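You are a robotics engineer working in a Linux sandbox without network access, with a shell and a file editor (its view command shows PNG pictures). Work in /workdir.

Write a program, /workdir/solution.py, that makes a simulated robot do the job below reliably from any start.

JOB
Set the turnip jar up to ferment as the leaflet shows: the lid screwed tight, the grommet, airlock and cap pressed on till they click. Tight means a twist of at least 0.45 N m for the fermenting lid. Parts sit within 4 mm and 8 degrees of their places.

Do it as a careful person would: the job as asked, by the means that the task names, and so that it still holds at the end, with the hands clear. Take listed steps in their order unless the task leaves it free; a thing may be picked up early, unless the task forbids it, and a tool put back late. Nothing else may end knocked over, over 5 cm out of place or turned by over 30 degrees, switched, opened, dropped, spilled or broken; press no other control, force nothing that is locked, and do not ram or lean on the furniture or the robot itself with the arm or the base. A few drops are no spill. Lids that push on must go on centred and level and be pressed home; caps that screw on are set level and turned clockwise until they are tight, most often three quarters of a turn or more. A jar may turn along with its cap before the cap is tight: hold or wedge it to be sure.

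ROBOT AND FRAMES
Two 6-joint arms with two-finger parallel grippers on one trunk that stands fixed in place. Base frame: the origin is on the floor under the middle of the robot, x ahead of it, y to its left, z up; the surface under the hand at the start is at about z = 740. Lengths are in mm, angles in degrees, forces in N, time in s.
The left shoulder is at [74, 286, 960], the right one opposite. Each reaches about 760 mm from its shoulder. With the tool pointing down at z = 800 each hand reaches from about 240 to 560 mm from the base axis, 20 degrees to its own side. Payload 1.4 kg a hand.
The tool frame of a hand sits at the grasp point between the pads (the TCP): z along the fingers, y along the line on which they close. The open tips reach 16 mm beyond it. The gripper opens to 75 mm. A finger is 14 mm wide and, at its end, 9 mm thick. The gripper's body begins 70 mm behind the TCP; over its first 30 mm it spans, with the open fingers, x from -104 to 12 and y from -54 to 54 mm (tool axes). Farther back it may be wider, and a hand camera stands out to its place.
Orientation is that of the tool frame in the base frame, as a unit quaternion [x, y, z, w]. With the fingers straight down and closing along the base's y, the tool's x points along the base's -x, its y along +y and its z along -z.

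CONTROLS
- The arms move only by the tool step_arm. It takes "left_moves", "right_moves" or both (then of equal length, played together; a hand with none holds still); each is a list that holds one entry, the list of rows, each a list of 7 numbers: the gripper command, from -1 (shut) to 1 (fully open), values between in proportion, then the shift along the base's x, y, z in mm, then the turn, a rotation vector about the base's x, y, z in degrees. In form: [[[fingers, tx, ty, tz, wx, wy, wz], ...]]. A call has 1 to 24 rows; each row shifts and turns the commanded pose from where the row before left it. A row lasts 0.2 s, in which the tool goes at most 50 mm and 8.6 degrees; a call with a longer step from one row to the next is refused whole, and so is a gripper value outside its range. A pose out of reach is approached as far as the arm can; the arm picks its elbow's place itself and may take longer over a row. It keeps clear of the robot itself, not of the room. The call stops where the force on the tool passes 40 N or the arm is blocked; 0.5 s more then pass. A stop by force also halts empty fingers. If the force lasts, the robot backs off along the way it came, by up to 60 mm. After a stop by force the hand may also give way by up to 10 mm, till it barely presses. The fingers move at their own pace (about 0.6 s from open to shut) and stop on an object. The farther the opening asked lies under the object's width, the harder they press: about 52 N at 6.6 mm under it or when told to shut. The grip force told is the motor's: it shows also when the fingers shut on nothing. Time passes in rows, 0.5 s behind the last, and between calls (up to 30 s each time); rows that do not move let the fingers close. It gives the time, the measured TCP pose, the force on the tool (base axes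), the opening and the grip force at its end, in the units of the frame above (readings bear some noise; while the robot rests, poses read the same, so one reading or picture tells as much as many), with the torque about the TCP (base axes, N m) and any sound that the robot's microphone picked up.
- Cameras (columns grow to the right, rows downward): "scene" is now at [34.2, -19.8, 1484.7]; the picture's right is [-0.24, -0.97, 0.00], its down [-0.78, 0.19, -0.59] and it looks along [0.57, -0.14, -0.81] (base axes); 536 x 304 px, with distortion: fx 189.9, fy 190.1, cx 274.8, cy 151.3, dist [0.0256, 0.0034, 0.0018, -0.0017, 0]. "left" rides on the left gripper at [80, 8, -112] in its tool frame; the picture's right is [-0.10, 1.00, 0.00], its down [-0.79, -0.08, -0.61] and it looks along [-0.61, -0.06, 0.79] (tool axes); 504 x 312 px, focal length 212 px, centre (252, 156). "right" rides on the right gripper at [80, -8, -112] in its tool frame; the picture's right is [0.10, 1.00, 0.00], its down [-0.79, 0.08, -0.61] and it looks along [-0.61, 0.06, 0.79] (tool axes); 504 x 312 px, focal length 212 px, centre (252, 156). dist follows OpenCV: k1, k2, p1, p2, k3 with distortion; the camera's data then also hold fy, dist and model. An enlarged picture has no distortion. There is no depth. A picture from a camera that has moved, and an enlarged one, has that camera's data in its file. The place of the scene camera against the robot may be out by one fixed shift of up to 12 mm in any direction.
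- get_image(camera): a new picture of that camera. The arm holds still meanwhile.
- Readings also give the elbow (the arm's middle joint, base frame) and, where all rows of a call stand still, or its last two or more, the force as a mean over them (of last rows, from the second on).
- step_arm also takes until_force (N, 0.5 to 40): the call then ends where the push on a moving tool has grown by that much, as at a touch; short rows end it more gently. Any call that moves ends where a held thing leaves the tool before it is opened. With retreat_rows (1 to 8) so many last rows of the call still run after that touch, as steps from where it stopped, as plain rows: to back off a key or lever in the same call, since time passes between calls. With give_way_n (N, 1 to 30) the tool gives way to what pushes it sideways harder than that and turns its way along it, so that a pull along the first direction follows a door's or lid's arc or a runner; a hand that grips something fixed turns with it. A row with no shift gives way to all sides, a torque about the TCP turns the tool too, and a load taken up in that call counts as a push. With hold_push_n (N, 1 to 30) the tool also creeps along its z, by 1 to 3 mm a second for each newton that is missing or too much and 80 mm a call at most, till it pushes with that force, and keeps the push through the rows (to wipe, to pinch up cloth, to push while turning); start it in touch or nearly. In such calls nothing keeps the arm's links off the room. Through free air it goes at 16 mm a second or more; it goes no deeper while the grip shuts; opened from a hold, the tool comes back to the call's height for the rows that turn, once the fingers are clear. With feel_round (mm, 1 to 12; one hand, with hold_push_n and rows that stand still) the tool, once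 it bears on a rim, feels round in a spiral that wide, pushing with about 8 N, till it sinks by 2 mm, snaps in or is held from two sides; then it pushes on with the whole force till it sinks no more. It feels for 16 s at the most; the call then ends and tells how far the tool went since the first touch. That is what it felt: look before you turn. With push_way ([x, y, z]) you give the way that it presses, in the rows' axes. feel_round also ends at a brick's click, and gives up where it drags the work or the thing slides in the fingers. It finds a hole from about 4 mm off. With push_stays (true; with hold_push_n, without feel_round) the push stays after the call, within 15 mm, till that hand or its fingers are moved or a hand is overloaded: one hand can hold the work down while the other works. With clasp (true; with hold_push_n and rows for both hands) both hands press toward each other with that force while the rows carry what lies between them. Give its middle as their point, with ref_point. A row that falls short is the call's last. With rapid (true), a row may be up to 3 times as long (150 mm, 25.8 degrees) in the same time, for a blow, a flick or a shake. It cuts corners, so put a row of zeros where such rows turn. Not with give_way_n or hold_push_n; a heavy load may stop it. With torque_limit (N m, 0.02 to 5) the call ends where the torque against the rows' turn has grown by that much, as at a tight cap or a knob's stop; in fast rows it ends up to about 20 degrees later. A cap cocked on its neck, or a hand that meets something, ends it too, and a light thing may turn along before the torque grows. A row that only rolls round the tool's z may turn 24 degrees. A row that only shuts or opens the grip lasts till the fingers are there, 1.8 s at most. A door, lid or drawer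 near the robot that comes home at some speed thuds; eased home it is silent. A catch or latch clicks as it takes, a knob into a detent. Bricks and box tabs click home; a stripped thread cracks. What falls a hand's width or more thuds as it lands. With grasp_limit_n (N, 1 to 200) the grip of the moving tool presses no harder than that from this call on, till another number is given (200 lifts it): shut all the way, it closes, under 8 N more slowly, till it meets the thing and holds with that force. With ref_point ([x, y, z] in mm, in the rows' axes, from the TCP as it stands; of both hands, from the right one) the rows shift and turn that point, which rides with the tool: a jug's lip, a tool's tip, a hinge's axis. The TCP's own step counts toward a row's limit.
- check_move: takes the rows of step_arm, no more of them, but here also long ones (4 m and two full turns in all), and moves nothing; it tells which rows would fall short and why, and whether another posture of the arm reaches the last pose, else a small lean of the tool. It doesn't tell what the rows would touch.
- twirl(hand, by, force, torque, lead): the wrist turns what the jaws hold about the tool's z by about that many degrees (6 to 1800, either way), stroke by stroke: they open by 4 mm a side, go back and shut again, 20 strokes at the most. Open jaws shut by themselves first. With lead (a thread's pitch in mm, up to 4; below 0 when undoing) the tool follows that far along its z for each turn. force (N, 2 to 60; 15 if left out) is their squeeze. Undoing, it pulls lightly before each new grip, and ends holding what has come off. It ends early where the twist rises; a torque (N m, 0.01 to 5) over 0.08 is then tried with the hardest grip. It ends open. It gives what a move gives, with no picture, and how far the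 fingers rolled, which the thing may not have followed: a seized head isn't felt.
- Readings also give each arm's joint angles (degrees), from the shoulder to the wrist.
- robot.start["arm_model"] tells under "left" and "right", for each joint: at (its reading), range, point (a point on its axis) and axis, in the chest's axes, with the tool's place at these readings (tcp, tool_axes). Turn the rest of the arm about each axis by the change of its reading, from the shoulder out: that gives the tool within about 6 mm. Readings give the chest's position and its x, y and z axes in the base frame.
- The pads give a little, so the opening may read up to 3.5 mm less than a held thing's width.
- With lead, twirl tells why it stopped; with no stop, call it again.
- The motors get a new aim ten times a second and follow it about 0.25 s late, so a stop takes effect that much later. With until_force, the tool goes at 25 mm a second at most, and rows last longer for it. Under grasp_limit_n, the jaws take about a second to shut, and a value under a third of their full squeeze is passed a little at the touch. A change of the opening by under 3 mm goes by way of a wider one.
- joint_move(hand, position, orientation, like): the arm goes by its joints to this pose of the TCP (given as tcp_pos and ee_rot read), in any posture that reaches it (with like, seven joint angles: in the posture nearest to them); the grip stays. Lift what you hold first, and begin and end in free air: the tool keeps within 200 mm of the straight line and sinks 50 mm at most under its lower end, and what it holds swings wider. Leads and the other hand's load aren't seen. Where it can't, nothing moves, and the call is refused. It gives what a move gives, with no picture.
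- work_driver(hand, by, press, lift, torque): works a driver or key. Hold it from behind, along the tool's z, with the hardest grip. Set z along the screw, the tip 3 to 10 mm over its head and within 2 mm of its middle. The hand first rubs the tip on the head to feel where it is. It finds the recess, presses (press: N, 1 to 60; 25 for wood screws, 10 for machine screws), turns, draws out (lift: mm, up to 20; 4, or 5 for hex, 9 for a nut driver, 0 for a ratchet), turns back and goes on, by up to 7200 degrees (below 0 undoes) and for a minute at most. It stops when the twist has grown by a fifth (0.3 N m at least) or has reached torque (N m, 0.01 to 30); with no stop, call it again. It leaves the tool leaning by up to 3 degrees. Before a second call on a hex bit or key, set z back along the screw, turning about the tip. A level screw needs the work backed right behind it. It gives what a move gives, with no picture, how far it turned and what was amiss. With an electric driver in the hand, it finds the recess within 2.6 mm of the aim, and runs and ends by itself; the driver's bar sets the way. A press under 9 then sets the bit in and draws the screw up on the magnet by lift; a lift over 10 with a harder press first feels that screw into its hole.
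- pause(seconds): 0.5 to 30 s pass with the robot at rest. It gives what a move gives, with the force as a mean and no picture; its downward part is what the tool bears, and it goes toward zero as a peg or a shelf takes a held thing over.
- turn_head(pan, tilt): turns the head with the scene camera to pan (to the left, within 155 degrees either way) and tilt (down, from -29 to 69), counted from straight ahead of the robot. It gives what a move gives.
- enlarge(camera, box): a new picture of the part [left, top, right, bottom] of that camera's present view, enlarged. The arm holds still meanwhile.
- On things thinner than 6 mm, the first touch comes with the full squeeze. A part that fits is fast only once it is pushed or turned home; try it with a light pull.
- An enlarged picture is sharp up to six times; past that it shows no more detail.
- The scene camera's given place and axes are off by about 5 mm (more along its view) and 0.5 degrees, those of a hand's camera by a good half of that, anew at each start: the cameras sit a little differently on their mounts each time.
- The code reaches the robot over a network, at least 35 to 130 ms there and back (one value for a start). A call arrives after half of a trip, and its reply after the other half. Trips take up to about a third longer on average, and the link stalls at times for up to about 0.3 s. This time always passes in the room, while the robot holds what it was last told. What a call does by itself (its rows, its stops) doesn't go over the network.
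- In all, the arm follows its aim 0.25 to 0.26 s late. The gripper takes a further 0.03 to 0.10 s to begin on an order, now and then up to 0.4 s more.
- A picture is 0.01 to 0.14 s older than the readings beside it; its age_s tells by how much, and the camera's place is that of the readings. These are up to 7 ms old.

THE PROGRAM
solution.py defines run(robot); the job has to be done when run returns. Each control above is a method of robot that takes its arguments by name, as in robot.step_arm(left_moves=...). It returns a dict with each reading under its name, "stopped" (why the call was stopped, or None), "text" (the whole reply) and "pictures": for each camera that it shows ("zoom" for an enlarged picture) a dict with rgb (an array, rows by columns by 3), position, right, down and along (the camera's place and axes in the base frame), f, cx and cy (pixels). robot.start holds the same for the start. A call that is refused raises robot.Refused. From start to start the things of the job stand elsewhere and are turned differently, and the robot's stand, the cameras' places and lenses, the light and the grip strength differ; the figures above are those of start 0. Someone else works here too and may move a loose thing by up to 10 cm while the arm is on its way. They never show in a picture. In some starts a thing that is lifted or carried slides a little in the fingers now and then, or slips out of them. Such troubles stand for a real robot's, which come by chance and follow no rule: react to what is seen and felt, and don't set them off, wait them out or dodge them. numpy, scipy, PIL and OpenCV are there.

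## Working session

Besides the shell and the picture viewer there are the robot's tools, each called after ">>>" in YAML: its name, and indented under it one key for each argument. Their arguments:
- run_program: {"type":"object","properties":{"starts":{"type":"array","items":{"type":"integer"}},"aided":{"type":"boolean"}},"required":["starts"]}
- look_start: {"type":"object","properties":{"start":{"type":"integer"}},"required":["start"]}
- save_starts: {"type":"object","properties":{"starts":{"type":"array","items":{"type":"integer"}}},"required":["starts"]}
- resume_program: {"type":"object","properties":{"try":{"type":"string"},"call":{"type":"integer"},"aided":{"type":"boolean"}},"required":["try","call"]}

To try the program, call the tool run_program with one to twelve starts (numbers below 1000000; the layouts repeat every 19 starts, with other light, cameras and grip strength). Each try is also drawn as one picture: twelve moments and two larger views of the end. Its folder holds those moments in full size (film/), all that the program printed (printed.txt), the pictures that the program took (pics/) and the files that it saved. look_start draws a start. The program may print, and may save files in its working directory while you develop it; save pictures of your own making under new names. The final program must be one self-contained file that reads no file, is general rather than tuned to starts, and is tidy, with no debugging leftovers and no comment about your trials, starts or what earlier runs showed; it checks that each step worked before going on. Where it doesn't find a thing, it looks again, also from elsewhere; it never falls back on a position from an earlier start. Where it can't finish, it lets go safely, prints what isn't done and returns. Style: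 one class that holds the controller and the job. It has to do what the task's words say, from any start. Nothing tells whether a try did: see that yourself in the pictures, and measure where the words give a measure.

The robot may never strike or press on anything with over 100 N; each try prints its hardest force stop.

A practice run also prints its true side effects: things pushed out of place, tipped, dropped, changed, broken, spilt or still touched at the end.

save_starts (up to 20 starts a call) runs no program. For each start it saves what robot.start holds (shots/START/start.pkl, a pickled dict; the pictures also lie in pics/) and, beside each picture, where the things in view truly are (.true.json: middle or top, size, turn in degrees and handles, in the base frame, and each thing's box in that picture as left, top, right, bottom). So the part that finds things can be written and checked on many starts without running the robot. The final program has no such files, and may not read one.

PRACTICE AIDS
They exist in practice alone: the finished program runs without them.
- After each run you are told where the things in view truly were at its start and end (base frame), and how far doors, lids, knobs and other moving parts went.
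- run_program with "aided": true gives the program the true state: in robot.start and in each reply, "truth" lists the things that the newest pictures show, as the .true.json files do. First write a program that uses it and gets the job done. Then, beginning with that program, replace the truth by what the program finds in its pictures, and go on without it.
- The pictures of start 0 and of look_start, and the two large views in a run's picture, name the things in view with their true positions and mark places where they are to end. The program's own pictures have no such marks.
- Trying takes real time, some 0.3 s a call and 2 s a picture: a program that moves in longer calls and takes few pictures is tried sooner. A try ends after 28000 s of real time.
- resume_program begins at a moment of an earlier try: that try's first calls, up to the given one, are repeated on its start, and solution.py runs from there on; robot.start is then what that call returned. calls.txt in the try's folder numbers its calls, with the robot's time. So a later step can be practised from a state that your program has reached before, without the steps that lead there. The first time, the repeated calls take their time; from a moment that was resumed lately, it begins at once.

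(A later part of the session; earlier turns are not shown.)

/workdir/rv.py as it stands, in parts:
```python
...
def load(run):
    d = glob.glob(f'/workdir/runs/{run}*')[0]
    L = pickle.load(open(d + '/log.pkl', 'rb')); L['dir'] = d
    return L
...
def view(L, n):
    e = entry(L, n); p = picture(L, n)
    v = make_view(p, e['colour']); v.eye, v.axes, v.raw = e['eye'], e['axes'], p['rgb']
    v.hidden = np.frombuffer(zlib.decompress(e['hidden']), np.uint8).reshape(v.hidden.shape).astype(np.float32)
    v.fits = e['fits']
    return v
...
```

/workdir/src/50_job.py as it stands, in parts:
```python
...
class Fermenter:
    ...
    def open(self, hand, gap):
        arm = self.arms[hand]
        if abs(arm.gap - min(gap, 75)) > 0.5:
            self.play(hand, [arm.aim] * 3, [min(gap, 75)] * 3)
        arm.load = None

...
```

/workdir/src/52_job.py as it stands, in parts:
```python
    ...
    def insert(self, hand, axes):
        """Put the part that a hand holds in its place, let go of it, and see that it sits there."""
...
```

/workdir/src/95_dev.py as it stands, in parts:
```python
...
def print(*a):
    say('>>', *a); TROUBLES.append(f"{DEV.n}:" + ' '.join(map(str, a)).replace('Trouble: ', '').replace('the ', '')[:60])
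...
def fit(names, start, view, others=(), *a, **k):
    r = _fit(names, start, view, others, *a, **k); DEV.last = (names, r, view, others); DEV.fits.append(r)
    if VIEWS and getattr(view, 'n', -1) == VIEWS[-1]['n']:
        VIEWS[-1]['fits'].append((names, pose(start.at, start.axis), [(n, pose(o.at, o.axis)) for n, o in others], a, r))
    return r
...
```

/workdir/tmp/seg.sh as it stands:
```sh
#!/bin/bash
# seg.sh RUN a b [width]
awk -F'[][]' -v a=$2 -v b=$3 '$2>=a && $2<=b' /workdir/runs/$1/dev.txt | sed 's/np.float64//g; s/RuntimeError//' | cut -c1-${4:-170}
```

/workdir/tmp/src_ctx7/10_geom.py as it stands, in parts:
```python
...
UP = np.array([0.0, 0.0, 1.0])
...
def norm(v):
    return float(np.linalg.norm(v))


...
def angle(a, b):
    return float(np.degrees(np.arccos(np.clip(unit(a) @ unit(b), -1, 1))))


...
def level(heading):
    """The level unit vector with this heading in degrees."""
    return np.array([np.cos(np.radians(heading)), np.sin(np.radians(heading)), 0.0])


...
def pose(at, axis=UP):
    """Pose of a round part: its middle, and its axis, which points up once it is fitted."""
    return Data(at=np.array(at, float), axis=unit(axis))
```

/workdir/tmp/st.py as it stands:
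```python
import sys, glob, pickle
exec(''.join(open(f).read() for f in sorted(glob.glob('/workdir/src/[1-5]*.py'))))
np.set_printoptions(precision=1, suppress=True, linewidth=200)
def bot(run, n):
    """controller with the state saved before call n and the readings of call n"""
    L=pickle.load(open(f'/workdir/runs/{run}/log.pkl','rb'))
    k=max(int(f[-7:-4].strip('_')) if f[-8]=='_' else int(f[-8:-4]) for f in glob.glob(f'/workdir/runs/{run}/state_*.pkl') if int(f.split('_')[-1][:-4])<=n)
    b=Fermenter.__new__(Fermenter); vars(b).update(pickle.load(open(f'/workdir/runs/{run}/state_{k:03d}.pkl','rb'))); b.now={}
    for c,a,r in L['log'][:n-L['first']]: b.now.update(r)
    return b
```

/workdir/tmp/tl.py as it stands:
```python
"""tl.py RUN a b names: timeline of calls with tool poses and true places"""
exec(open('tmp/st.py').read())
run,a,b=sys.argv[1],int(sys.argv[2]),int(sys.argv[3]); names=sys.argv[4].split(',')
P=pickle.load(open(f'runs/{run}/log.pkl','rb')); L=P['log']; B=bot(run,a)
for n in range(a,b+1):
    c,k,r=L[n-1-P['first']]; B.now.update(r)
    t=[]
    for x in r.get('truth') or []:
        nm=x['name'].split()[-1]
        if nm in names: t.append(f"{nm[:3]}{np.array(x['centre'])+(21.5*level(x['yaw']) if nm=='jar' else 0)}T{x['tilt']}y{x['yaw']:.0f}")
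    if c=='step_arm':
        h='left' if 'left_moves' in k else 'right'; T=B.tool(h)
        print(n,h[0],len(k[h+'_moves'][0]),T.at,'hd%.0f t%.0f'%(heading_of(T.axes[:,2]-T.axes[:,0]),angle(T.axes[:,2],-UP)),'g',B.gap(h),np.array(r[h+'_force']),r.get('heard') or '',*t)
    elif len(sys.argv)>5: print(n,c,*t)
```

```bash
cd /workdir && for r in 103 99; do grep -A26 -m1 'step 3 gasket' runs/056_start$r/dev.txt | grep -E 'follower|refit jar|step|vantage' | cut -c1-140; done
```

```text
[194] --- step 3 gasket 354s cpu81
[195] vantage left [561.   44.8 980.1]
[197] refit jar sc0.83/0.40 [615.6  12.7 817.5] T0.5 err[-2.9  0.7  2.5] T0 y0 
[197] refit follower sc0.90/0.49 [608.8  16.1 864.6] T2.3 err[-3.2  2.1  2.6] T0 y-9 [-6.8  3.4]
[201] refit follower sc0.83/0.32 [608.8  17.8 864. ] T3.3 err[-3.2  3.8  2. ] T0 y-9 [-6.8  5.1]
[203] grasp follower gap 10.2 [ 0.8 -0.4  1.6] [1.4, -1.5, 1.0]
[207] vantage left [565.5  38.1 977.7]
[209] refit jar sc0.76/0.41 [615.9  12.7 817.4] T0.6 err[-2.6  0.7  2.4] T0 y0 
[209] refit follower sc0.91/0.46 [614.9  10.7 864.5] T2.2 err[-3.1  2.7  2.5] T0 y-9 [-1. -2.]
[213] refit follower sc0.95/0.16 [616.4  10.8 862.9] T1.9 err[-1.6  2.8  0.9] T0 y-9 [ 0.5 -1.9]
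[215] grasp follower gap 10.4 [ 0.9 -0.7 -0.6] [0.7, -0.8, -0.9]
[221] vantage left [571.8  38.2 983.7]
[223] refit jar sc0.77/0.36 [615.8  13.  817.5] T0.6 err[-2.7  1.   2.5] T0 y0 
[223] refit follower sc0.93/0.30 [614.    9.2 863.3] T1.7 err[-2.   1.2  1.3] T0 y-9 [-1.7 -3.8]
[227] refit follower sc0.93/0.25 [614.4  10.1 863.2] T2.0 err[-1.6  2.1  1.2] T0 y-9 [-1.4 -2.9]
[229] grasp follower gap 10.1 [ 0.9 -0.8  1.7] [-1.8, 1.3, 0.3]
[235] vantage left [570.3  39.  983.7]
[237] refit jar sc0.75/0.37 [616.3  13.7 817.3] T0.6 err[-2.2  1.7  2.3] T0 y0 
[237] refit follower sc0.90/0.31 [615.    8.7 863.1] T1.7 err[-1.   2.7  1.1] T0 y-10 [-1.3 -5. ]
[241] refit follower sc0.88/0.26 [614.7   9.3 863.3] T2.0 err[-1.3  3.3  1.3] T0 y-10 [-1.6 -4.4]
[243] grasp follower gap 10.3 [-1.  -0.2  1.1] [-1.2, 0.5, 0.0]
[248] --- step 3 gasket 472s cpu88
[183] --- step 3 gasket 336s cpu64
[184] vantage left [509.4 -44.7 978.5]
[186] refit jar sc0.73/0.42 [560.1 -75.4 817.9] T1.0 err[-1.1 -3.   2.9] T0 y-151 
[186] refit follower sc0.95/0.60 [554.9 -73.4 866.3] T2.7 err[-2.1 -1.4  4.3] T0 y136 [-5.3  2. ]
[190] refit follower sc0.83/0.42 [554.6 -73.3 865.9] T3.9 err[-2.4 -1.3  3.9] T0 y136 [-5.6  2.2]
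[192] grasp follower gap 10.0 [-0.5  0.9 -3.4] [-0.3, 0.1, -0.2]
[198] vantage left [519.1 -41.4 976.7]
[200] refit jar sc0.74/0.43 [559.3 -76.8 818. ] T1.1 err[-1.9 -4.4  3. ] T0 y-151 
[200] refit follower sc0.92/0.64 [558.4 -79.  866.6] T2.7 err[-2.6 -3.   4.6] T0 y136 [-0.9 -2.2]
[204] refit follower sc0.79/0.40 [559.5 -76.5 866. ] T4.1 err[-1.5 -0.5  4. ] T0 y136 [0.2 0.4]
[206] grasp follower gap 9.4 [-0.2 -2.6  2.2] [0.4, -1.3, -0.2]
[211] vantage left [517.3 -43.9 980.2]
[213] refit jar sc0.66/0.42 [559.8 -75.7 817.8] T1.1 err[-1.4 -3.3  2.8] T0 y-151 
[213] refit follower sc0.94/0.61 [557.  -79.8 866.3] T2.6 err[-2.  -1.8  4.3] T0 y135 [-2.8 -4. ]
[217] refit follower sc0.85/0.43 [556.3 -78.7 865.9] T3.9 err[-2.7 -0.7  3.9] T0 y135 [-3.5 -2.9]
[219] grasp follower gap 10.3 [ 0.4 -0.7 -0.3] [4.6, -2.7, 0.4]
[225] vantage left [515.8 -39.5 974.4]
[227] refit jar sc0.70/0.46 [559.5 -76.9 817.7] T1.1 err[-1.7 -4.4  2.7] T0 y-151 
[227] refit follower sc0.93/0.60 [560.4 -82.7 866.2] T2.8 err[-2.6 -2.7  4.2] T0 y134 [ 0.9 -5.8]
[231] refit follower sc0.78/0.39 [559.8 -82.  865.3] T3.3 err[-3.2 -2.   3.3] T0 y134 [ 0.3 -5.2]
[234] grasp follower gap 10.1 [ 1.9 -1.3 -3.6] [-1.4, 1.6, 0.6]
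[239] --- step 3 gasket 459s cpu71
```

```bash
cd /workdir && python tmp/tl.py 056_start103 214 248 follower,jar | sed 's/jar\[618.5  12.  815. \]T0y0//' | cut -c1-130; python tmp/tl.py 056_start99 205 239 follower | cut -c1-130
```

```text
214 l 20 [611.6  13.  889.7] hd-30 t50 g 32.5 [ 0.6  0.5 -0.2]   fol[618.   8. 862.]T0y-9
215 l 6 [611.8  13.1 889.9] hd-30 t50 g 10.4 [ 0.7 -0.8 -0.9]   fol[616.   6. 862.]T0y-9
216 l 11 [609.4  14.3 889.8] hd-30 t50 g 10.4 [ 0.3 -0.2  0.8]   fol[614.   7. 862.]T0y-10
217 l 12 [612.5  14.8 889.6] hd-30 t50 g 10.4 [ 1.8 -1.6  1.2]   fol[616.   6. 862.]T0y-10
218 l 11 [611.7  15.9 889.8] hd-30 t50 g 10.4 [ 1.  -1.4  0.2]   fol[616.   7. 862.]T0y-9
219 l 3 [611.6  15.8 889.7] hd-30 t50 g 30.0 [-0.9 -0.3 -0.1]   fol[616.   8. 862.]T0y-9
220 l 10 [610.2  15.8 928.9] hd-30 t50 g 30.0 [ 3.8 -1.8  1.6]   fol[616.   8. 862.]T0y-9
221 l 9 [571.8  38.2 983.7] hd-30 t40 g 30.0 [ 3.3 -2.7  1.7]   fol[616.   8. 862.]T0y-9
224 l 3 [571.5  38.1 983.4] hd-30 t40 g 32.3 [-2.1  0.6 -2.3]   fol[616.   8. 862.]T0y-9
225 l 9 [606.   13.4 922.1] hd-30 t50 g 32.3 [ 1.4 -0.9  0.5]   fol[616.   8. 862.]T0y-9
226 l 18 [607.3  11.  905.7] hd-30 t50 g 32.3 [-0.5  0.9 -0.3]   fol[616.   8. 862.]T0y-9
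228 l 17 [609.8  12.5 892.2] hd-30 t50 g 32.3 [-2.4  1.4 -0.4]   fol[616.   8. 862.]T0y-9
229 l 6 [609.9  12.4 892.5] hd-30 t50 g 10.1 [-1.8  1.3  0.3]   fol[614.   5. 862.]T0y-9
230 l 13 [611.1  13.1 892.6] hd-30 t51 g 10.1 [-1.5  0.3 -0.1]   fol[615.   5. 862.]T0y-10
231 l 12 [610.8  14.9 892.8] hd-30 t50 g 10.1 [-0.3  0.   0.6]   fol[615.   6. 862.]T0y-10
232 l 10 [612.2  15.  892.5] hd-30 t51 g 10.1 [-1.5  0.   0.8]   fol[616.   6. 862.]T0y-10
233 l 3 [612.2  15.  892.5] hd-30 t51 g 30.1 [-1.9  0.7 -0.7]   fol[616.   6. 862.]T0y-10
234 l 10 [611.9  15.8 934. ] hd-30 t50 g 30.1 [-0.7  0.9 -1.3]   fol[616.   6. 862.]T0y-10
235 l 9 [570.3  39.  983.7] hd-30 t40 g 30.1 [-0.4  0.2 -0.1]   fol[616.   6. 862.]T0y-10
238 l 3 [570.3  39.1 983.7] hd-30 t40 g 32.0 [-1.5  1.1 -2.1]   fol[616.   6. 862.]T0y-10
239 l 9 [607.4  13.9 920.4] hd-30 t50 g 32.0 [ 0.5 -0.1 -0.4]   fol[616.   6. 862.]T0y-10
240 l 17 [611.1  11.6 905.4] hd-30 t50 g 32.0 [ 0.6  0.3 -0.1]   fol[616.   6. 862.]T0y-10
242 l 17 [608.4  12.6 891.8] hd-30 t50 g 32.0 [-3.9  2.7 -1. ]   fol[616.   6. 862.]T0y-10
243 l 6 [608.4  12.3 892. ] hd-30 t50 g 10.3 [-1.2  0.5  0. ]   fol[616.   6. 862.]T0y-9
244 l 14 [608.5  15.7 892.1] hd-30 t50 g 10.3 [ 1.3 -0.2 -0.5]   fol[615.   6. 862.]T0y-10
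245 l 12 [608.9  16.2 892.2] hd-30 t50 g 10.3 [-1.8  0.8  0.1]   fol[615.   7. 862.]T0y-10
246 l 11 [609.8  16.6 891.9] hd-30 t50 g 10.3 [-0.5 -1.1 -0.2]   fol[615.   7. 862.]T0y-10
247 l 3 [609.9  16.7 892. ] hd-30 t50 g 30.3 [-0.3  0.  -0.9]   fol[615.   7. 862.]T0y-10
248 l 10 [611.4  16.5 934.6] hd-30 t50 g 30.3 [ 5.3 -3.3  0.5]   fol[615.   7. 862.]T0y-10
205 l 18 [554.4 -75.8 895.9] hd-40 t45 g 31.9 [-3.6  1.9 -0.7]  fol[561. -76. 862.]T0y136
206 l 6 [554.9 -75.4 896.3] hd-40 t45 g 9.4 [ 0.4 -1.3 -0.2]  fol[559. -79. 862.]T0y136
207 l 12 [556.  -76.5 896.6] hd-40 t45 g 9.4 [-2.4  1.7 -1. ]  fol[560. -80. 862.]T0y136
208 l 12 [555.9 -74.6 896.8] hd-40 t45 g 9.4 [ 4.7 -4.9  1.5]  fol[559. -78. 862.]T0y135
209 l 3 [555.8 -74.4 896.7] hd-40 t45 g 29.3 [-0.5 -0.7 -0.5]  fol[559. -78. 862.]T0y135
210 l 11 [556.5 -74.6 946.1] hd-40 t45 g 29.3 [ 0.4 -0.1 -0.5]  fol[559. -78. 862.]T0y135
211 l 7 [517.3 -43.9 980.2] hd-40 t39 g 29.3 [-2.4  2.5 -2.4]  fol[559. -78. 862.]T0y135
214 l 3 [518.1 -44.4 981.9] hd-40 t40 g 31.8 [-1.6  0.9 -1.3]  fol[559. -78. 862.]T0y135
215 l 7 [551.2 -73.8 926.9] hd-40 t45 g 31.8 [ 0.   0.8 -0.5]  fol[559. -78. 862.]T0y135
216 l 18 [553.9 -76.8 906.7] hd-40 t45 g 31.8 [-3.2  3.  -1.4]  fol[559. -78. 862.]T0y135
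218 l 16 [551.8 -76.3 893.8] hd-40 t45 g 31.8 [ 3.9 -3.1  0.4]  fol[559. -78. 862.]T0y135
219 l 6 [552.3 -75.8 893.7] hd-40 t45 g 10.3 [ 4.6 -2.7  0.4]  fol[558. -79. 862.]T0y135
220 l 14 [551.2 -72.6 895.7] hd-40 t45 g 10.2 [-6.1  5.3 -3.3]  fol[556. -77. 865.]T1y135
221 l 15 [555.2 -74.8 893.3] hd-40 t45 g 9.5 [-4.2  2.3 -1.3]  fol[561. -79. 862.]T0y134
222 l 12 [557.3 -74.8 893.6] hd-40 t46 g 9.5 [-3.2  1.1 -1. ]  fol[563. -80. 862.]T1y134
223 l 3 [557.5 -74.6 893.7] hd-40 t46 g 29.5 [-4.7  3.2 -1.6]  fol[563. -80. 862.]T0y134
224 l 11 [561.6 -76.9 951.7] hd-40 t47 g 29.5 [ 1.8 -1.6  1.3]  fol[563. -80. 862.]T0y134
225 l 7 [515.8 -39.5 974.4] hd-40 t39 g 29.5 [-2.3  1.8 -0.9]  fol[563. -80. 862.]T0y134
228 l 3 [515.9 -39.5 974.6] hd-39 t39 g 32.3 [-2.1  1.7 -1.2]  fol[563. -80. 862.]T0y134
229 l 9 [556.5 -76.9 924.9] hd-40 t50 g 32.3 [-0.7  1.1  0. ]  fol[563. -80. 862.]T0y134
230 l 18 [557.1 -80.  911.1] hd-40 t50 g 32.3 [-1.5  0.7 -0.8]  fol[563. -80. 862.]T0y134
232 l 19 [556.1 -78.  896. ] hd-40 t50 g 32.3 [-1.8  2.3  0.1]  fol[563. -80. 862.]T0y134
233 l 11 [557.3 -79.4 889.5] hd-40 t50 g 32.3 [-1.4  1.7 -1.1]  fol[563. -80. 862.]T0y134
234 l 6 [557.  -79.3 889.3] hd-40 t50 g 10.1 [-1.4  1.6  0.6]  fol[563. -80. 862.]T0y134
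235 l 15 [556.6 -77.1 889.3] hd-40 t51 g 10.1 [ 1.9 -0.5  1. ]  fol[562. -79. 862.]T1y134
236 l 12 [557.3 -76.1 889. ] hd-40 t50 g 10.1 [ 1.9 -1.3  0.7]  fol[561. -79. 862.]T0y133
237 l 11 [554.1 -72.5 889.4] hd-40 t50 g 10.1 [ 1.6 -1.1  0. ]  fol[558. -76. 862.]T0y133
238 l 3 [555.  -71.7 889.3] hd-40 t50 g 29.9 [-1.8  0.   0.5]  fol[558. -76. 862.]T0y134
239 l 10 [555.  -70.4 927.1] hd-40 t49 g 29.9 [ 2.4 -2.6  0. ]  fol[558. -76. 862.]T0y134
```

```bash
cd /workdir && python - <<'EOF'
import pickle, numpy as np
L = pickle.load(open('runs/056_start103/log.pkl', 'rb'))['log']
for n in range(593, 601):
    c, k, r = L[n-1]
    if 'right_moves' in k: print(n, r['right_joint angles'], r['right_tcp_pos'], r['text'][:200].replace('\n', ' ') if n == 596 else '')
print(np.array(L[595][1]['right_moves'][0]).round(1)[:, 1:])
st = pickle.load(open('runs/056_start103/state_575.pkl', 'rb')); print(st['cameras']['right'].error.round(1), st['arms']['right'].friction)
EOF
cat > tmp/j3.py <<'EOF'
import pickle, glob, re, sys, numpy as np
for d in sys.argv[1:]:
    P = pickle.load(open(d + '/log.pkl', 'rb')); L = P['log']; out = []
    for l in open(d + '/dev.txt'):
        m = re.match(r'\[(\d+)\] refit (lid|cup|follower|jar|gasket)', l)
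        if m:
            n = int(m.group(1)); c, k, r = L[n - 2 - P['first']]; c0 = L[n - 1 - P['first']][1]['camera']
            for back in range(2, 5):
                r = L[n - back - P['first']][2]
                if c0 + '_joint angles' in r: out.append((m.group(2)[0] + c0[0], round(r[c0 + '_joint angles'][3]))); break
    print(d[5:], ' '.join('%s%d' % o for o in out if o[1] < 55))
EOF
python tmp/j3.py runs/056* runs/055_start95 runs/052*
```

```text
593 [17.6, 16.1, 0.0, 83.0, 30.9, 80.9, -6.6] [529.9, -128.7, 1046.5] 
595 [29.5, 58.0, 0.0, 16.4, 55.1, 89.8, 1.2] [600.2, 6.9, 1037.4] 
596 [29.4, 54.7, 0.0, 28.0, 49.0, 89.6, 1.1] [600.3, 6.6, 1010.3] time_s: 1255.1 left_tcp_pos: [288.9, 374.6, 1101.5] left_ee_rot: [-0.1, 0.948, 0.032, 0.302] left_force: [-1.0, -1.0, -0.5] left_moment: [0.01, 0.03, 0.0] left_finger_gap: 74.6 left_grip_force: 0.0 le
599 [29.4, 54.7, 0.0, 28.1, 48.9, 89.6, 1.1] [600.2, 6.7, 1010.4] 
600 [-19.4, -21.7, 0.0, 94.2, 71.0, 84.9, -6.5] [294.9, -372.5, 1117.1] 
[[ -2.6   3.7 -19.9  -1.2   2.1  -0.9]
 [  4.7  -7.8  34.8   2.2  -4.2   1.9]
 [ -0.   -0.   -1.8  -0.    0.    0. ]
 [ -4.3   7.9 -37.9  -2.2   4.2  -1.9]
 [  0.1   0.   -1.7  -0.    0.    0. ]
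 [  4.2  -8.   34.3   2.2  -4.2   1.9]
 [  0.    0.    0.    0.    0.    0. ]
 [ -3.9   7.8 -34.8  -2.2   4.   -1.8]
 [  0.2  -0.2   1.2   0.1  -0.1   0.1]
 [  3.5  -6.7  30.    1.9  -3.5   1.6]
 [ -0.1   0.3  -1.2  -0.1   0.1  -0.1]
 [ -2.9   5.7 -25.3  -1.6   2.9  -1.3]
 [  0.2  -0.3   1.2   0.1  -0.1   0.1]
 [  2.4  -4.6  20.5   1.3  -2.4   1.1]
 [ -1.    2.2  -9.7  -0.6   1.1  -0.5]]
[ 0.1  0.3  0.6  0.3  0.4 -1.6  0.9 -1.7  3.7 -0.2 -0.1 -0.1] [0.51201888 1.56903858 1.37252988 1.27613613 0.93073864 0.82012423]
056_start103 jl38 jl22 fl54 fl46 fl51 jl52 fl52 jl50 fl50 jl50 fl50 jl50 jr51 jr47 lr34 lr37 lr39 lr38 lr39 lr40 lr40 lr39 lr40 lr40 lr42 ll52 ll43 cr28 cl53 cr44 cr37
056_start104 jr54 fr54 lr49 lr50 lr52 lr51 lr53 lr44
056_start109 lr47 lr48 lr49 lr48 lr50 lr49 lr50 cr47
056_start99 jr52 fl47 fl35 jl52 fl52 jl52 fl52 jl54 fl54 jl49 lr50 lr50 lr51 lr52 lr50 lr53 ll53 ll41 lr53 cr54 cr51 cr53
055_start95 jr50 fl54 jl54 jr53 jr46 lr45 lr46 lr48 lr46 lr49 lr48 lr51 cl42 cl47 cr51
052_start76 jr54 jr46 fl52 fl52 jl50 jr53 jr45 lr46 lr47 lr48 lr47 lr48 lr48 lr48 lr31 cl46 cl48 cr41
052_start80 jr51 jr44 fl50 fl45 fr51 fr46 fr31
052_start84 jl39 jl28 fl45 fl41 jl47 fl47 jl49 fl49 jl48 fl48 jl51 jl45 jr51 jr43 lr50 lr51 lr50 lr50 lr50 lr51 lr49 lr51 lr53 lr54 lr40 lr49 lr32 lr35 ll41 cr37 cr32 cr39 cr29
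052_start94 jl52 fl52 ll52
```

```bash
cd /workdir && tmp/seg.sh 056_start104 120 225 150 | grep -E 'weight|follower|lean|enter|slide' | grep -v -E 'inspect|RAISE|load sc'| cut -c1-140; tmp/seg.sh 056_start104 415 432 170 | cut -c1-170;  python tmp/tl.py 056_start104 426 431 grommet | cut -c1-130; tmp/seg.sh 056_start99 140 156 150 | grep -E 'weight|follower|lean|enter|slide'| cut -c1-140; tmp/seg.sh 056_start109 494 505 170;  python tmp/tl.py 056_start109 499 505 cap | cut -c1-130
```

```text
[124] refit follower sc0.97/0.63 [427.9   5.8 864.6] T1.5 err[ 0.9 -4.2  2.6] T0 y-48 [-6.3 -8.5]
[124] confirm weight sc0.71/0.84 off [ 0.4  0.9 -1.7] [428.5   7.  850. ] T0.7 err[ 1.5 -3.   1. ] T0 y162
[124] --- step 2 weight 238s cpu48
[127] refit follower sc0.90/0.43 [426.7   6.3 867.1] T0.4 err[-0.3 -3.7  5.1] T0 y-48 [-6.1 -7.6]
[132] refit follower sc0.97/0.39 [428.7   6.9 862.7] T1.0 err[ 1.7 -3.1  0.7] T0 y-48 [-4.1 -7. ]
[134] grasp follower gap 9.9 [-1.2 -0.7  1.7] [-1.2, -1.2, 0.5]
[143] refit follower sc0.81/0.09 [430.3  13.3 860. ] T1.0 err[-0.7 -3.7 -2. ] T0 y-48 [0. 0.]
[143] --- step 2 weight 282s cpu52
[150] pick weight hd0 left L2 a0 r0 tilt-10 cost2.4 to hd-151 
[157] grasp weight gap 53.1 [-0.5  0.6  0.9] [-0.1, -0.1, 0.3]
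[166] refit follower sc0.00/0.00 [437.   11.  857.9] T1.0 err[ 6.  -7.  -4.1] T0 y-48 [0. 0.]
[170]   lean 3.0 2.5 [-0.9 -0.   0.7] [-3.1, 4.1, 1.2] [432.6  17.  889.1] T1.1 err[-1.4  1.   1.1] T1 y102
[171]   lean 4.0 4.5 [-1.4 -0.5  0.6] [-2.8, 3.6, 1.7] [432.   16.4 888.7] T1.2 err[-2.   0.4  0.7] T1 y102
[171] enter False [-1.4 -0.5 29.8] 31.0
[171] >> Trouble: the weight does not go in
[173] --- step 2 weight 358s cpu59
[190] refit follower sc0.00/0.00 [436.6  11.3 858.1] T1.0 err[ 3.6 -4.7 -3.9] T0 y-48 [0. 0.]
[193] refit follower sc0.00/0.00 [436.6  11.3 858.1] T1.0 err[ 3.6 -4.7 -3.9] T0 y-48 [0. 0.]
[197]   lean 3.0 2.5 [0.4 0.1 0.9] [-0.3, 0.3, 2.5] [433.6  17.5 888.1] T0.9 err[ 1.6 -1.5  1.1] T3 y-39
[198]   lean 4.0 4.5 [0.4 0.7 0.4] [-2.1, 1.1, 2.9] [433.6  18.2 887.5] T1.1 err[ 1.6 -0.8  0.5] T3 y-39
[198] enter False [ 0.4  0.7 28.3] 31.0
[198] >> Trouble: the weight does not go in
[200] --- step 2 weight 414s cpu65
[216] --- step 2 weight 445s cpu72
[222] pick weight hd0 left L2 a0 r0 tilt25 cost-1.1 to hd-40 
[415] stroke right first60 span30 tilt30 turned2 [0.74, 1.09] [('jar', 815.0, -93.0), ('lid', 895.0, 105.0)]
[417] --- step 5 grommet 893s cpu98
[425] inspect grommet sc0.84/1.00 [361.1 -42.8 750.6] T179.6 err[ 1.1 -2.8  0.6] T180 y145
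[425] pick grommet hd30 right L3 a0 r0 tilt-135 cost12.7 to hd90 STOPOVER [ 442.5 -288.   763.7] [-0.  -1.  -0.3]
[429] inspect grommet sc0.90/1.00 [360.9 -42.8 750.8] T179.3 err[ 0.9 -2.8  0.8] T180 y145
[430] STOPPED stopped in row 11 (right hand): the force on the tool passed its limit at 40 N (the readings are from after the stop); the commanded pose is now the m
[430] RAISE play ('the right arm stopped: stopped in row 11 (right hand): the force on the tool passed its limit at 40 N (the readings are from after the s sc0.90/1.00
[430] >> Trouble: the right arm stopped: stopped in row 11 (right hand): the force on the tool passed its limit at 40 N (the readings are from after the stop); the comman
426 r 3 [343.9 -44.2 792.8] hd30 t46 g 43.9 [ 0.  -0.7 -0.5]  gro[360. -40. 750.]T180y145
427 r 9 [356.2 -46.9 790.7] hd29 t45 g 43.9 [-0.7  0.1 -0.5]  gro[360. -40. 750.]T180y145
428 r 14 [359.4 -43.6 786.1] hd30 t46 g 43.9 [-0.9 -0.7  0.7]  gro[360. -40. 750.]T180y145
430 r 17 [351.8 -47.4 755.7] hd30 t43 g 43.7 [-1.4 -1.   4. ]  gro[360. -40. 750.]T180y145
431 r 3 [351.8 -47.5 755.7] hd30 t43 g 43.8 [-1.4 -0.4  0.6]  gro[360. -40. 750.]T180y145
[148] refit follower sc0.85/0.67 [554.8 -74.  866.5] T2.6 err[-3.2 -2.   4.5] T0 y136 [-5.3  2.1]
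[153]   lean 3.0 2.5 [-1.9 -1.4 -0.1] [-2.4, 1.4, 1.6] [552.9 -75.4 898.2] T3.0 err[-3.1 -1.4  1.2] T2 y17
[154]   lean 4.0 4.5 [-1.7 -1.4  0.6] [2.7, -1.8, 4.5] [553.  -75.4 897.7] T2.7 err[-3.  -1.4  0.7] T2 y17
[154] enter False [-1.7 -1.4 30.2] 31.0
[154] RAISE step ('the weight does not go in') sc0.85/0.67
[154] >> Trouble: the weight does not go in
[156] --- step 2 weight 285s cpu57
[496] closed end cap [0. 0. 1.]
[496] inspect cap sc0.88/1.00 [ 314.7 -183.3  748.1] T0.0 err[ 0.7 -4.3  1.1] T0 y-137
[496] pick cap hd-50 left L2 a0 r0 tilt45 cost0.8 to hd-30 
[500] inspect cap sc0.91/1.00 [ 314.  -183.3  748.1] T0.0 err[ 0.  -4.3  1.1] T0 y-137
[504] RAISE grasp ('the fingers do not get down to the cap') sc0.91/1.00
[504] >> Trouble: the fingers do not get down to the cap
499 l 15 [ 312.1 -180.2  783.9] hd-50 t45 g 59.7 [ 0.5 -0.8 -0.2]  cap[ 314. -179.  747.]T0y-137
501 l 15 [ 310.5 -178.   767.9] hd-50 t45 g 59.7 [0.1 0.3 0.7]  cap[ 314. -179.  747.]T0y-137
502 l 13 [ 313.9 -185.9  767.9] hd-50 t47 g 59.8 [-0.6  1.9  2.8]  cap[ 314. -179.  747.]T0y-137
503 l 15 [ 313.6 -186.3  767.7] hd-50 t47 g 59.7 [-1.6  0.   2.6]  cap[ 314. -179.  747.]T0y-137
504 l 15 [ 313.9 -185.1  767.3] hd-50 t47 g 59.7 [0.  0.1 2.3]  cap[ 314. -179.  747.]T0y-137
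505 l 3 [ 313.9 -185.1  767.3] hd-50 t47 g 59.7 [0.  0.5 2.5]  cap[ 314. -179.  747.]T0y-137
```

```bash
cd /workdir && cat > tmp/fm.py <<'EOF'
import sys, re; sys.path.insert(0, '/workdir')
from rv import *
res = []
for d in sorted(glob.glob('runs/04[3-6]*') + glob.glob('runs/05[256]*')):
    lines = open(d + '/dev.txt').read().split('\n'); L = None
    for a, b in zip(lines, lines[1:]):
        if ' refit jar ' in a and ' refit follower ' in b and a.split()[0] == b.split()[0]:
            n = int(a[1:a.index(']')]); L = L or load(d[5:]); v = view(L, n)
            tr = L['log'][n - 1 - L['first']][2].get('truth')
            if not tr: continue
            try:
                f = [x for x in tr if x['name'].endswith('follower')][0]; j = [x for x in tr if x['name'].endswith(' jar')][0]
            except IndexError: continue
            true = (np.array(f['centre']) - j['centre'] - 21.5 * level(j['yaw']))[:2]
            J = [x for x in v.fits if x[0] == 'jar'][-1]; F = max([x for x in v.fits if x[0] == 'follower'][1::2], key=lambda x: x[4].evidence)
            jar, fol = J[4], F[4]
            if fol.score < 0.6: continue
            m0 = (fol.at - jar.at)[:2]
            top = jar.at + 75 * jar.axis
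            j1 = fit('jar', pose(top - 75 * fol.axis, fol.axis), v, J[2], 3.0, 0.5, (4., 4., 2.5)); o = fol.at - j1.at
            m1 = (o - (o @ j1.axis) * j1.axis)[:2]
            o = fol.at - top; m2 = (o - (o @ fol.axis) * fol.axis)[:2]
            o = fol.at - top; m3 = o[:2]
            # along the line of sight, to the known height under the rim
            s = fol.at - v.eye; p = fol.at + s * ((j1.at + 47 * j1.axis - fol.at) @ j1.axis) / (s @ j1.axis); m4 = (p - j1.at - 47 * j1.axis)[:2]
            res.append([m - true for m in (m0, m1, m2, m3, m4)])
            if '056' in d: print(d[5:], n, 'true', true, np.array(res[-1]).round(1).tolist(), 'T%.1f sc%.2f %.2f seen %.2f' % (angle(fol.axis, UP), jar.score, j1.score, fol.seen))
e = np.linalg.norm(np.array(res), axis=2); print(len(e), np.sqrt((e ** 2).mean(0)).round(2).tolist(), e.max(0))
EOF
time python tmp/fm.py
```

```text
056_start103 197 true [-6.5  2. ] [[-0.3, 1.4], [-0.1, 0.7], [-1.4, 1.6], [-0.7, 0.8], [0.4, 0.3]] T2.3 sc0.83 0.73 seen 0.49
056_start103 209 true [-0.5 -4. ] [[-0.5, 2.0], [-0.4, 1.3], [-1.3, 1.9], [-0.6, 1.1], [-0.1, 1.1]] T2.2 sc0.76 0.69 seen 0.46
056_start103 223 true [-2.5 -4. ] [[0.8, 0.2], [0.7, -0.3], [0.3, 0.2], [0.6, -0.6], [-0.3, 0.4]] T1.7 sc0.77 0.75 seen 0.30
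056_start103 237 true [-2.5 -6. ] [[1.2, 1.0], [1.3, 0.5], [0.9, 1.0], [1.2, 0.2], [0.2, 1.2]] T1.7 sc0.75 0.76 seen 0.31
056_start104 127 true [-6.4 -6.5] [[0.2, -1.1], [0.0, -0.4], [-1.4, -0.7], [-1.4, -0.6], [0.2, -0.6]] T0.4 sc0.56 0.66 seen 0.43
056_start104 143 true [-2.4  0.5] [[0.1, -1.0], [0.1, -1.0], [0.8, -1.8], [0.3, -1.4], [-0.1, -0.7]] T1.0 sc0.61 0.74 seen 0.09
056_start104 247 true [-1.8  1.5] [[1.5, -4.0], [0.9, -2.7], [2.1, -4.0], [1.1, -3.8], [-1.1, -0.9]] T1.8 sc0.71 0.63 seen 0.17
056_start109 140 true [-0.4 -0.3] [[-0.2, 1.1], [-0.5, 0.3], [-0.7, 0.1], [-0.7, -0.2], [-0.4, 0.5]] T0.5 sc0.81 0.79 seen 1.00
056_start99 186 true [-4.2  0.4] [[-1.1, 1.6], [-1.3, 0.6], [-2.3, 1.5], [-1.8, 0.4], [-0.0, -0.4]] T2.7 sc0.73 0.70 seen 0.60
056_start99 200 true [-0.2 -3.6] [[-0.7, 1.4], [-0.8, 0.4], [-1.8, 1.2], [-1.2, 0.1], [0.5, -0.8]] T2.7 sc0.74 0.67 seen 0.64
056_start99 213 true [-2.2 -5.6] [[-0.6, 1.5], [-0.8, 0.5], [-1.8, 1.4], [-1.3, 0.3], [0.3, -0.5]] T2.6 sc0.66 0.66 seen 0.61
056_start99 227 true [ 1.8 -7.6] [[-0.9, 1.8], [-0.8, 0.4], [-2.0, 1.6], [-1.4, 0.4], [0.1, -0.3]] T2.8 sc0.70 0.67 seen 0.60
35 [1.62, 1.12, 1.85, 1.33, 0.92] [4.3 2.9 4.5 4.  1.8]
real	0m6.157s
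user	0m5.403s
sys	0m0.233s
```

```bash
cd /workdir && wc -l src/*.py && cat tmp/fm.py && cat tmp/ed.py && cat build.sh
```

```text
    72 src/10_geom.py
   122 src/20_shapes.py
   282 src/30_vision.py
   230 src/32_survey.py
   267 src/40_arm.py
   738 src/50_job.py
   732 src/52_job.py
   126 src/95_dev.py
    31 src/base_dev.py
    44 src/kin_dev.py
  2644 total
import sys, re; sys.path.insert(0, '/workdir')
from rv import *
res = []
for d in sorted(glob.glob('runs/04[3-6]*') + glob.glob('runs/05[256]*')):
    lines = open(d + '/dev.txt').read().split('\n'); L = None
    for a, b in zip(lines, lines[1:]):
        if ' refit jar ' in a and ' refit follower ' in b and a.split()[0] == b.split()[0]:
            n = int(a[1:a.index(']')]); L = L or load(d[5:]); v = view(L, n)
            tr = L['log'][n - 1 - L['first']][2].get('truth')
            if not tr: continue
            try:
                f = [x for x in tr if x['name'].endswith('follower')][0]; j = [x for x in tr if x['name'].endswith(' jar')][0]
            except IndexError: continue
            true = (np.array(f['centre']) - j['centre'] - 21.5 * level(j['yaw']))[:2]
            J = [x for x in v.fits if x[0] == 'jar'][-1]; F = max([x for x in v.fits if x[0] == 'follower'][1::2], key=lambda x: x[4].evidence)
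            jar, fol = J[4], F[4]
            if fol.score < 0.6: continue
            m0 = (fol.at - jar.at)[:2]
            top = jar.at + 75 * jar.axis
            j1 = fit('jar', pose(top - 75 * fol.axis, fol.axis), v, J[2], 3.0, 0.5, (4., 4., 2.5)); o = fol.at - j1.at
            m1 = (o - (o @ j1.axis) * j1.axis)[:2]
            o = fol.at - top; m2 = (o - (o @ fol.axis) * fol.axis)[:2]
            o = fol.at - top; m3 = o[:2]
            # along the line of sight, to the known height under the rim
            s = fol.at - v.eye; p = fol.at + s * ((j1.at + 47 * j1.axis - fol.at) @ j1.axis) / (s @ j1.axis); m4 = (p - j1.at - 47 * j1.axis)[:2]
            res.append([m - true for m in (m0, m1, m2, m3, m4)])
            if '056' in d: print(d[5:], n, 'true', true, np.array(res[-1]).round(1).tolist(), 'T%.1f sc%.2f %.2f seen %.2f' % (angle(fol.axis, UP), jar.score, j1.score, fol.seen))
e = np.linalg.norm(np.array(res), axis=2); print(len(e), np.sqrt((e ** 2).mean(0)).round(2).tolist(), e.max(0))
A,J,K,D='src/40_arm.py','src/50_job.py','src/52_job.py','src/95_dev.py'
def sub(f,a,b,n=1):
    s=open(f).read(); assert s.count(a)==n,(f,a[:60],s.count(a)); open(f,'w').write(s.replace(a,b))
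def method(f,name,new):
    s=open(f).read(); a=s.index(f'    def {name}('); import re
    m=re.compile(r'\n(?=    def |    # ---|\ndef )').search(s,a+10); b=m.start()+1 if m else len(s)
    open(f,'w').write(s[:a]+new.strip('\n')+'\n\n'+s[b:] if s[b:b+1]!='\n' else s[:a]+new.strip('\n')+'\n\n'+s[b:])
#!/bin/bash
# build.sh | build.sh final | build.sh resume runs/X/state_N.pkl [experiment.py]
cd /workdir; cat src/[0-8]*.py > solution.py
if [ "$1" != final ]; then
  cat src/95_dev.py >> solution.py
  if [ "$1" = resume ]; then
    python - "$2" >> solution.py <<'P'
import sys, zlib, base64, re
print('RESUME =', (int(re.findall(r'state_(\d+)', sys.argv[1])[0]), base64.b64encode(zlib.compress(open(sys.argv[1], 'rb').read())).decode()))
P
    [ -n "$3" ] && cat "$3" >> solution.py
  elif [ -n "$1" ]; then cat "$1" >> solution.py
  fi
fi
python -c "import ast;ast.parse(open('solution.py').read())"; wc -l solution.py
```

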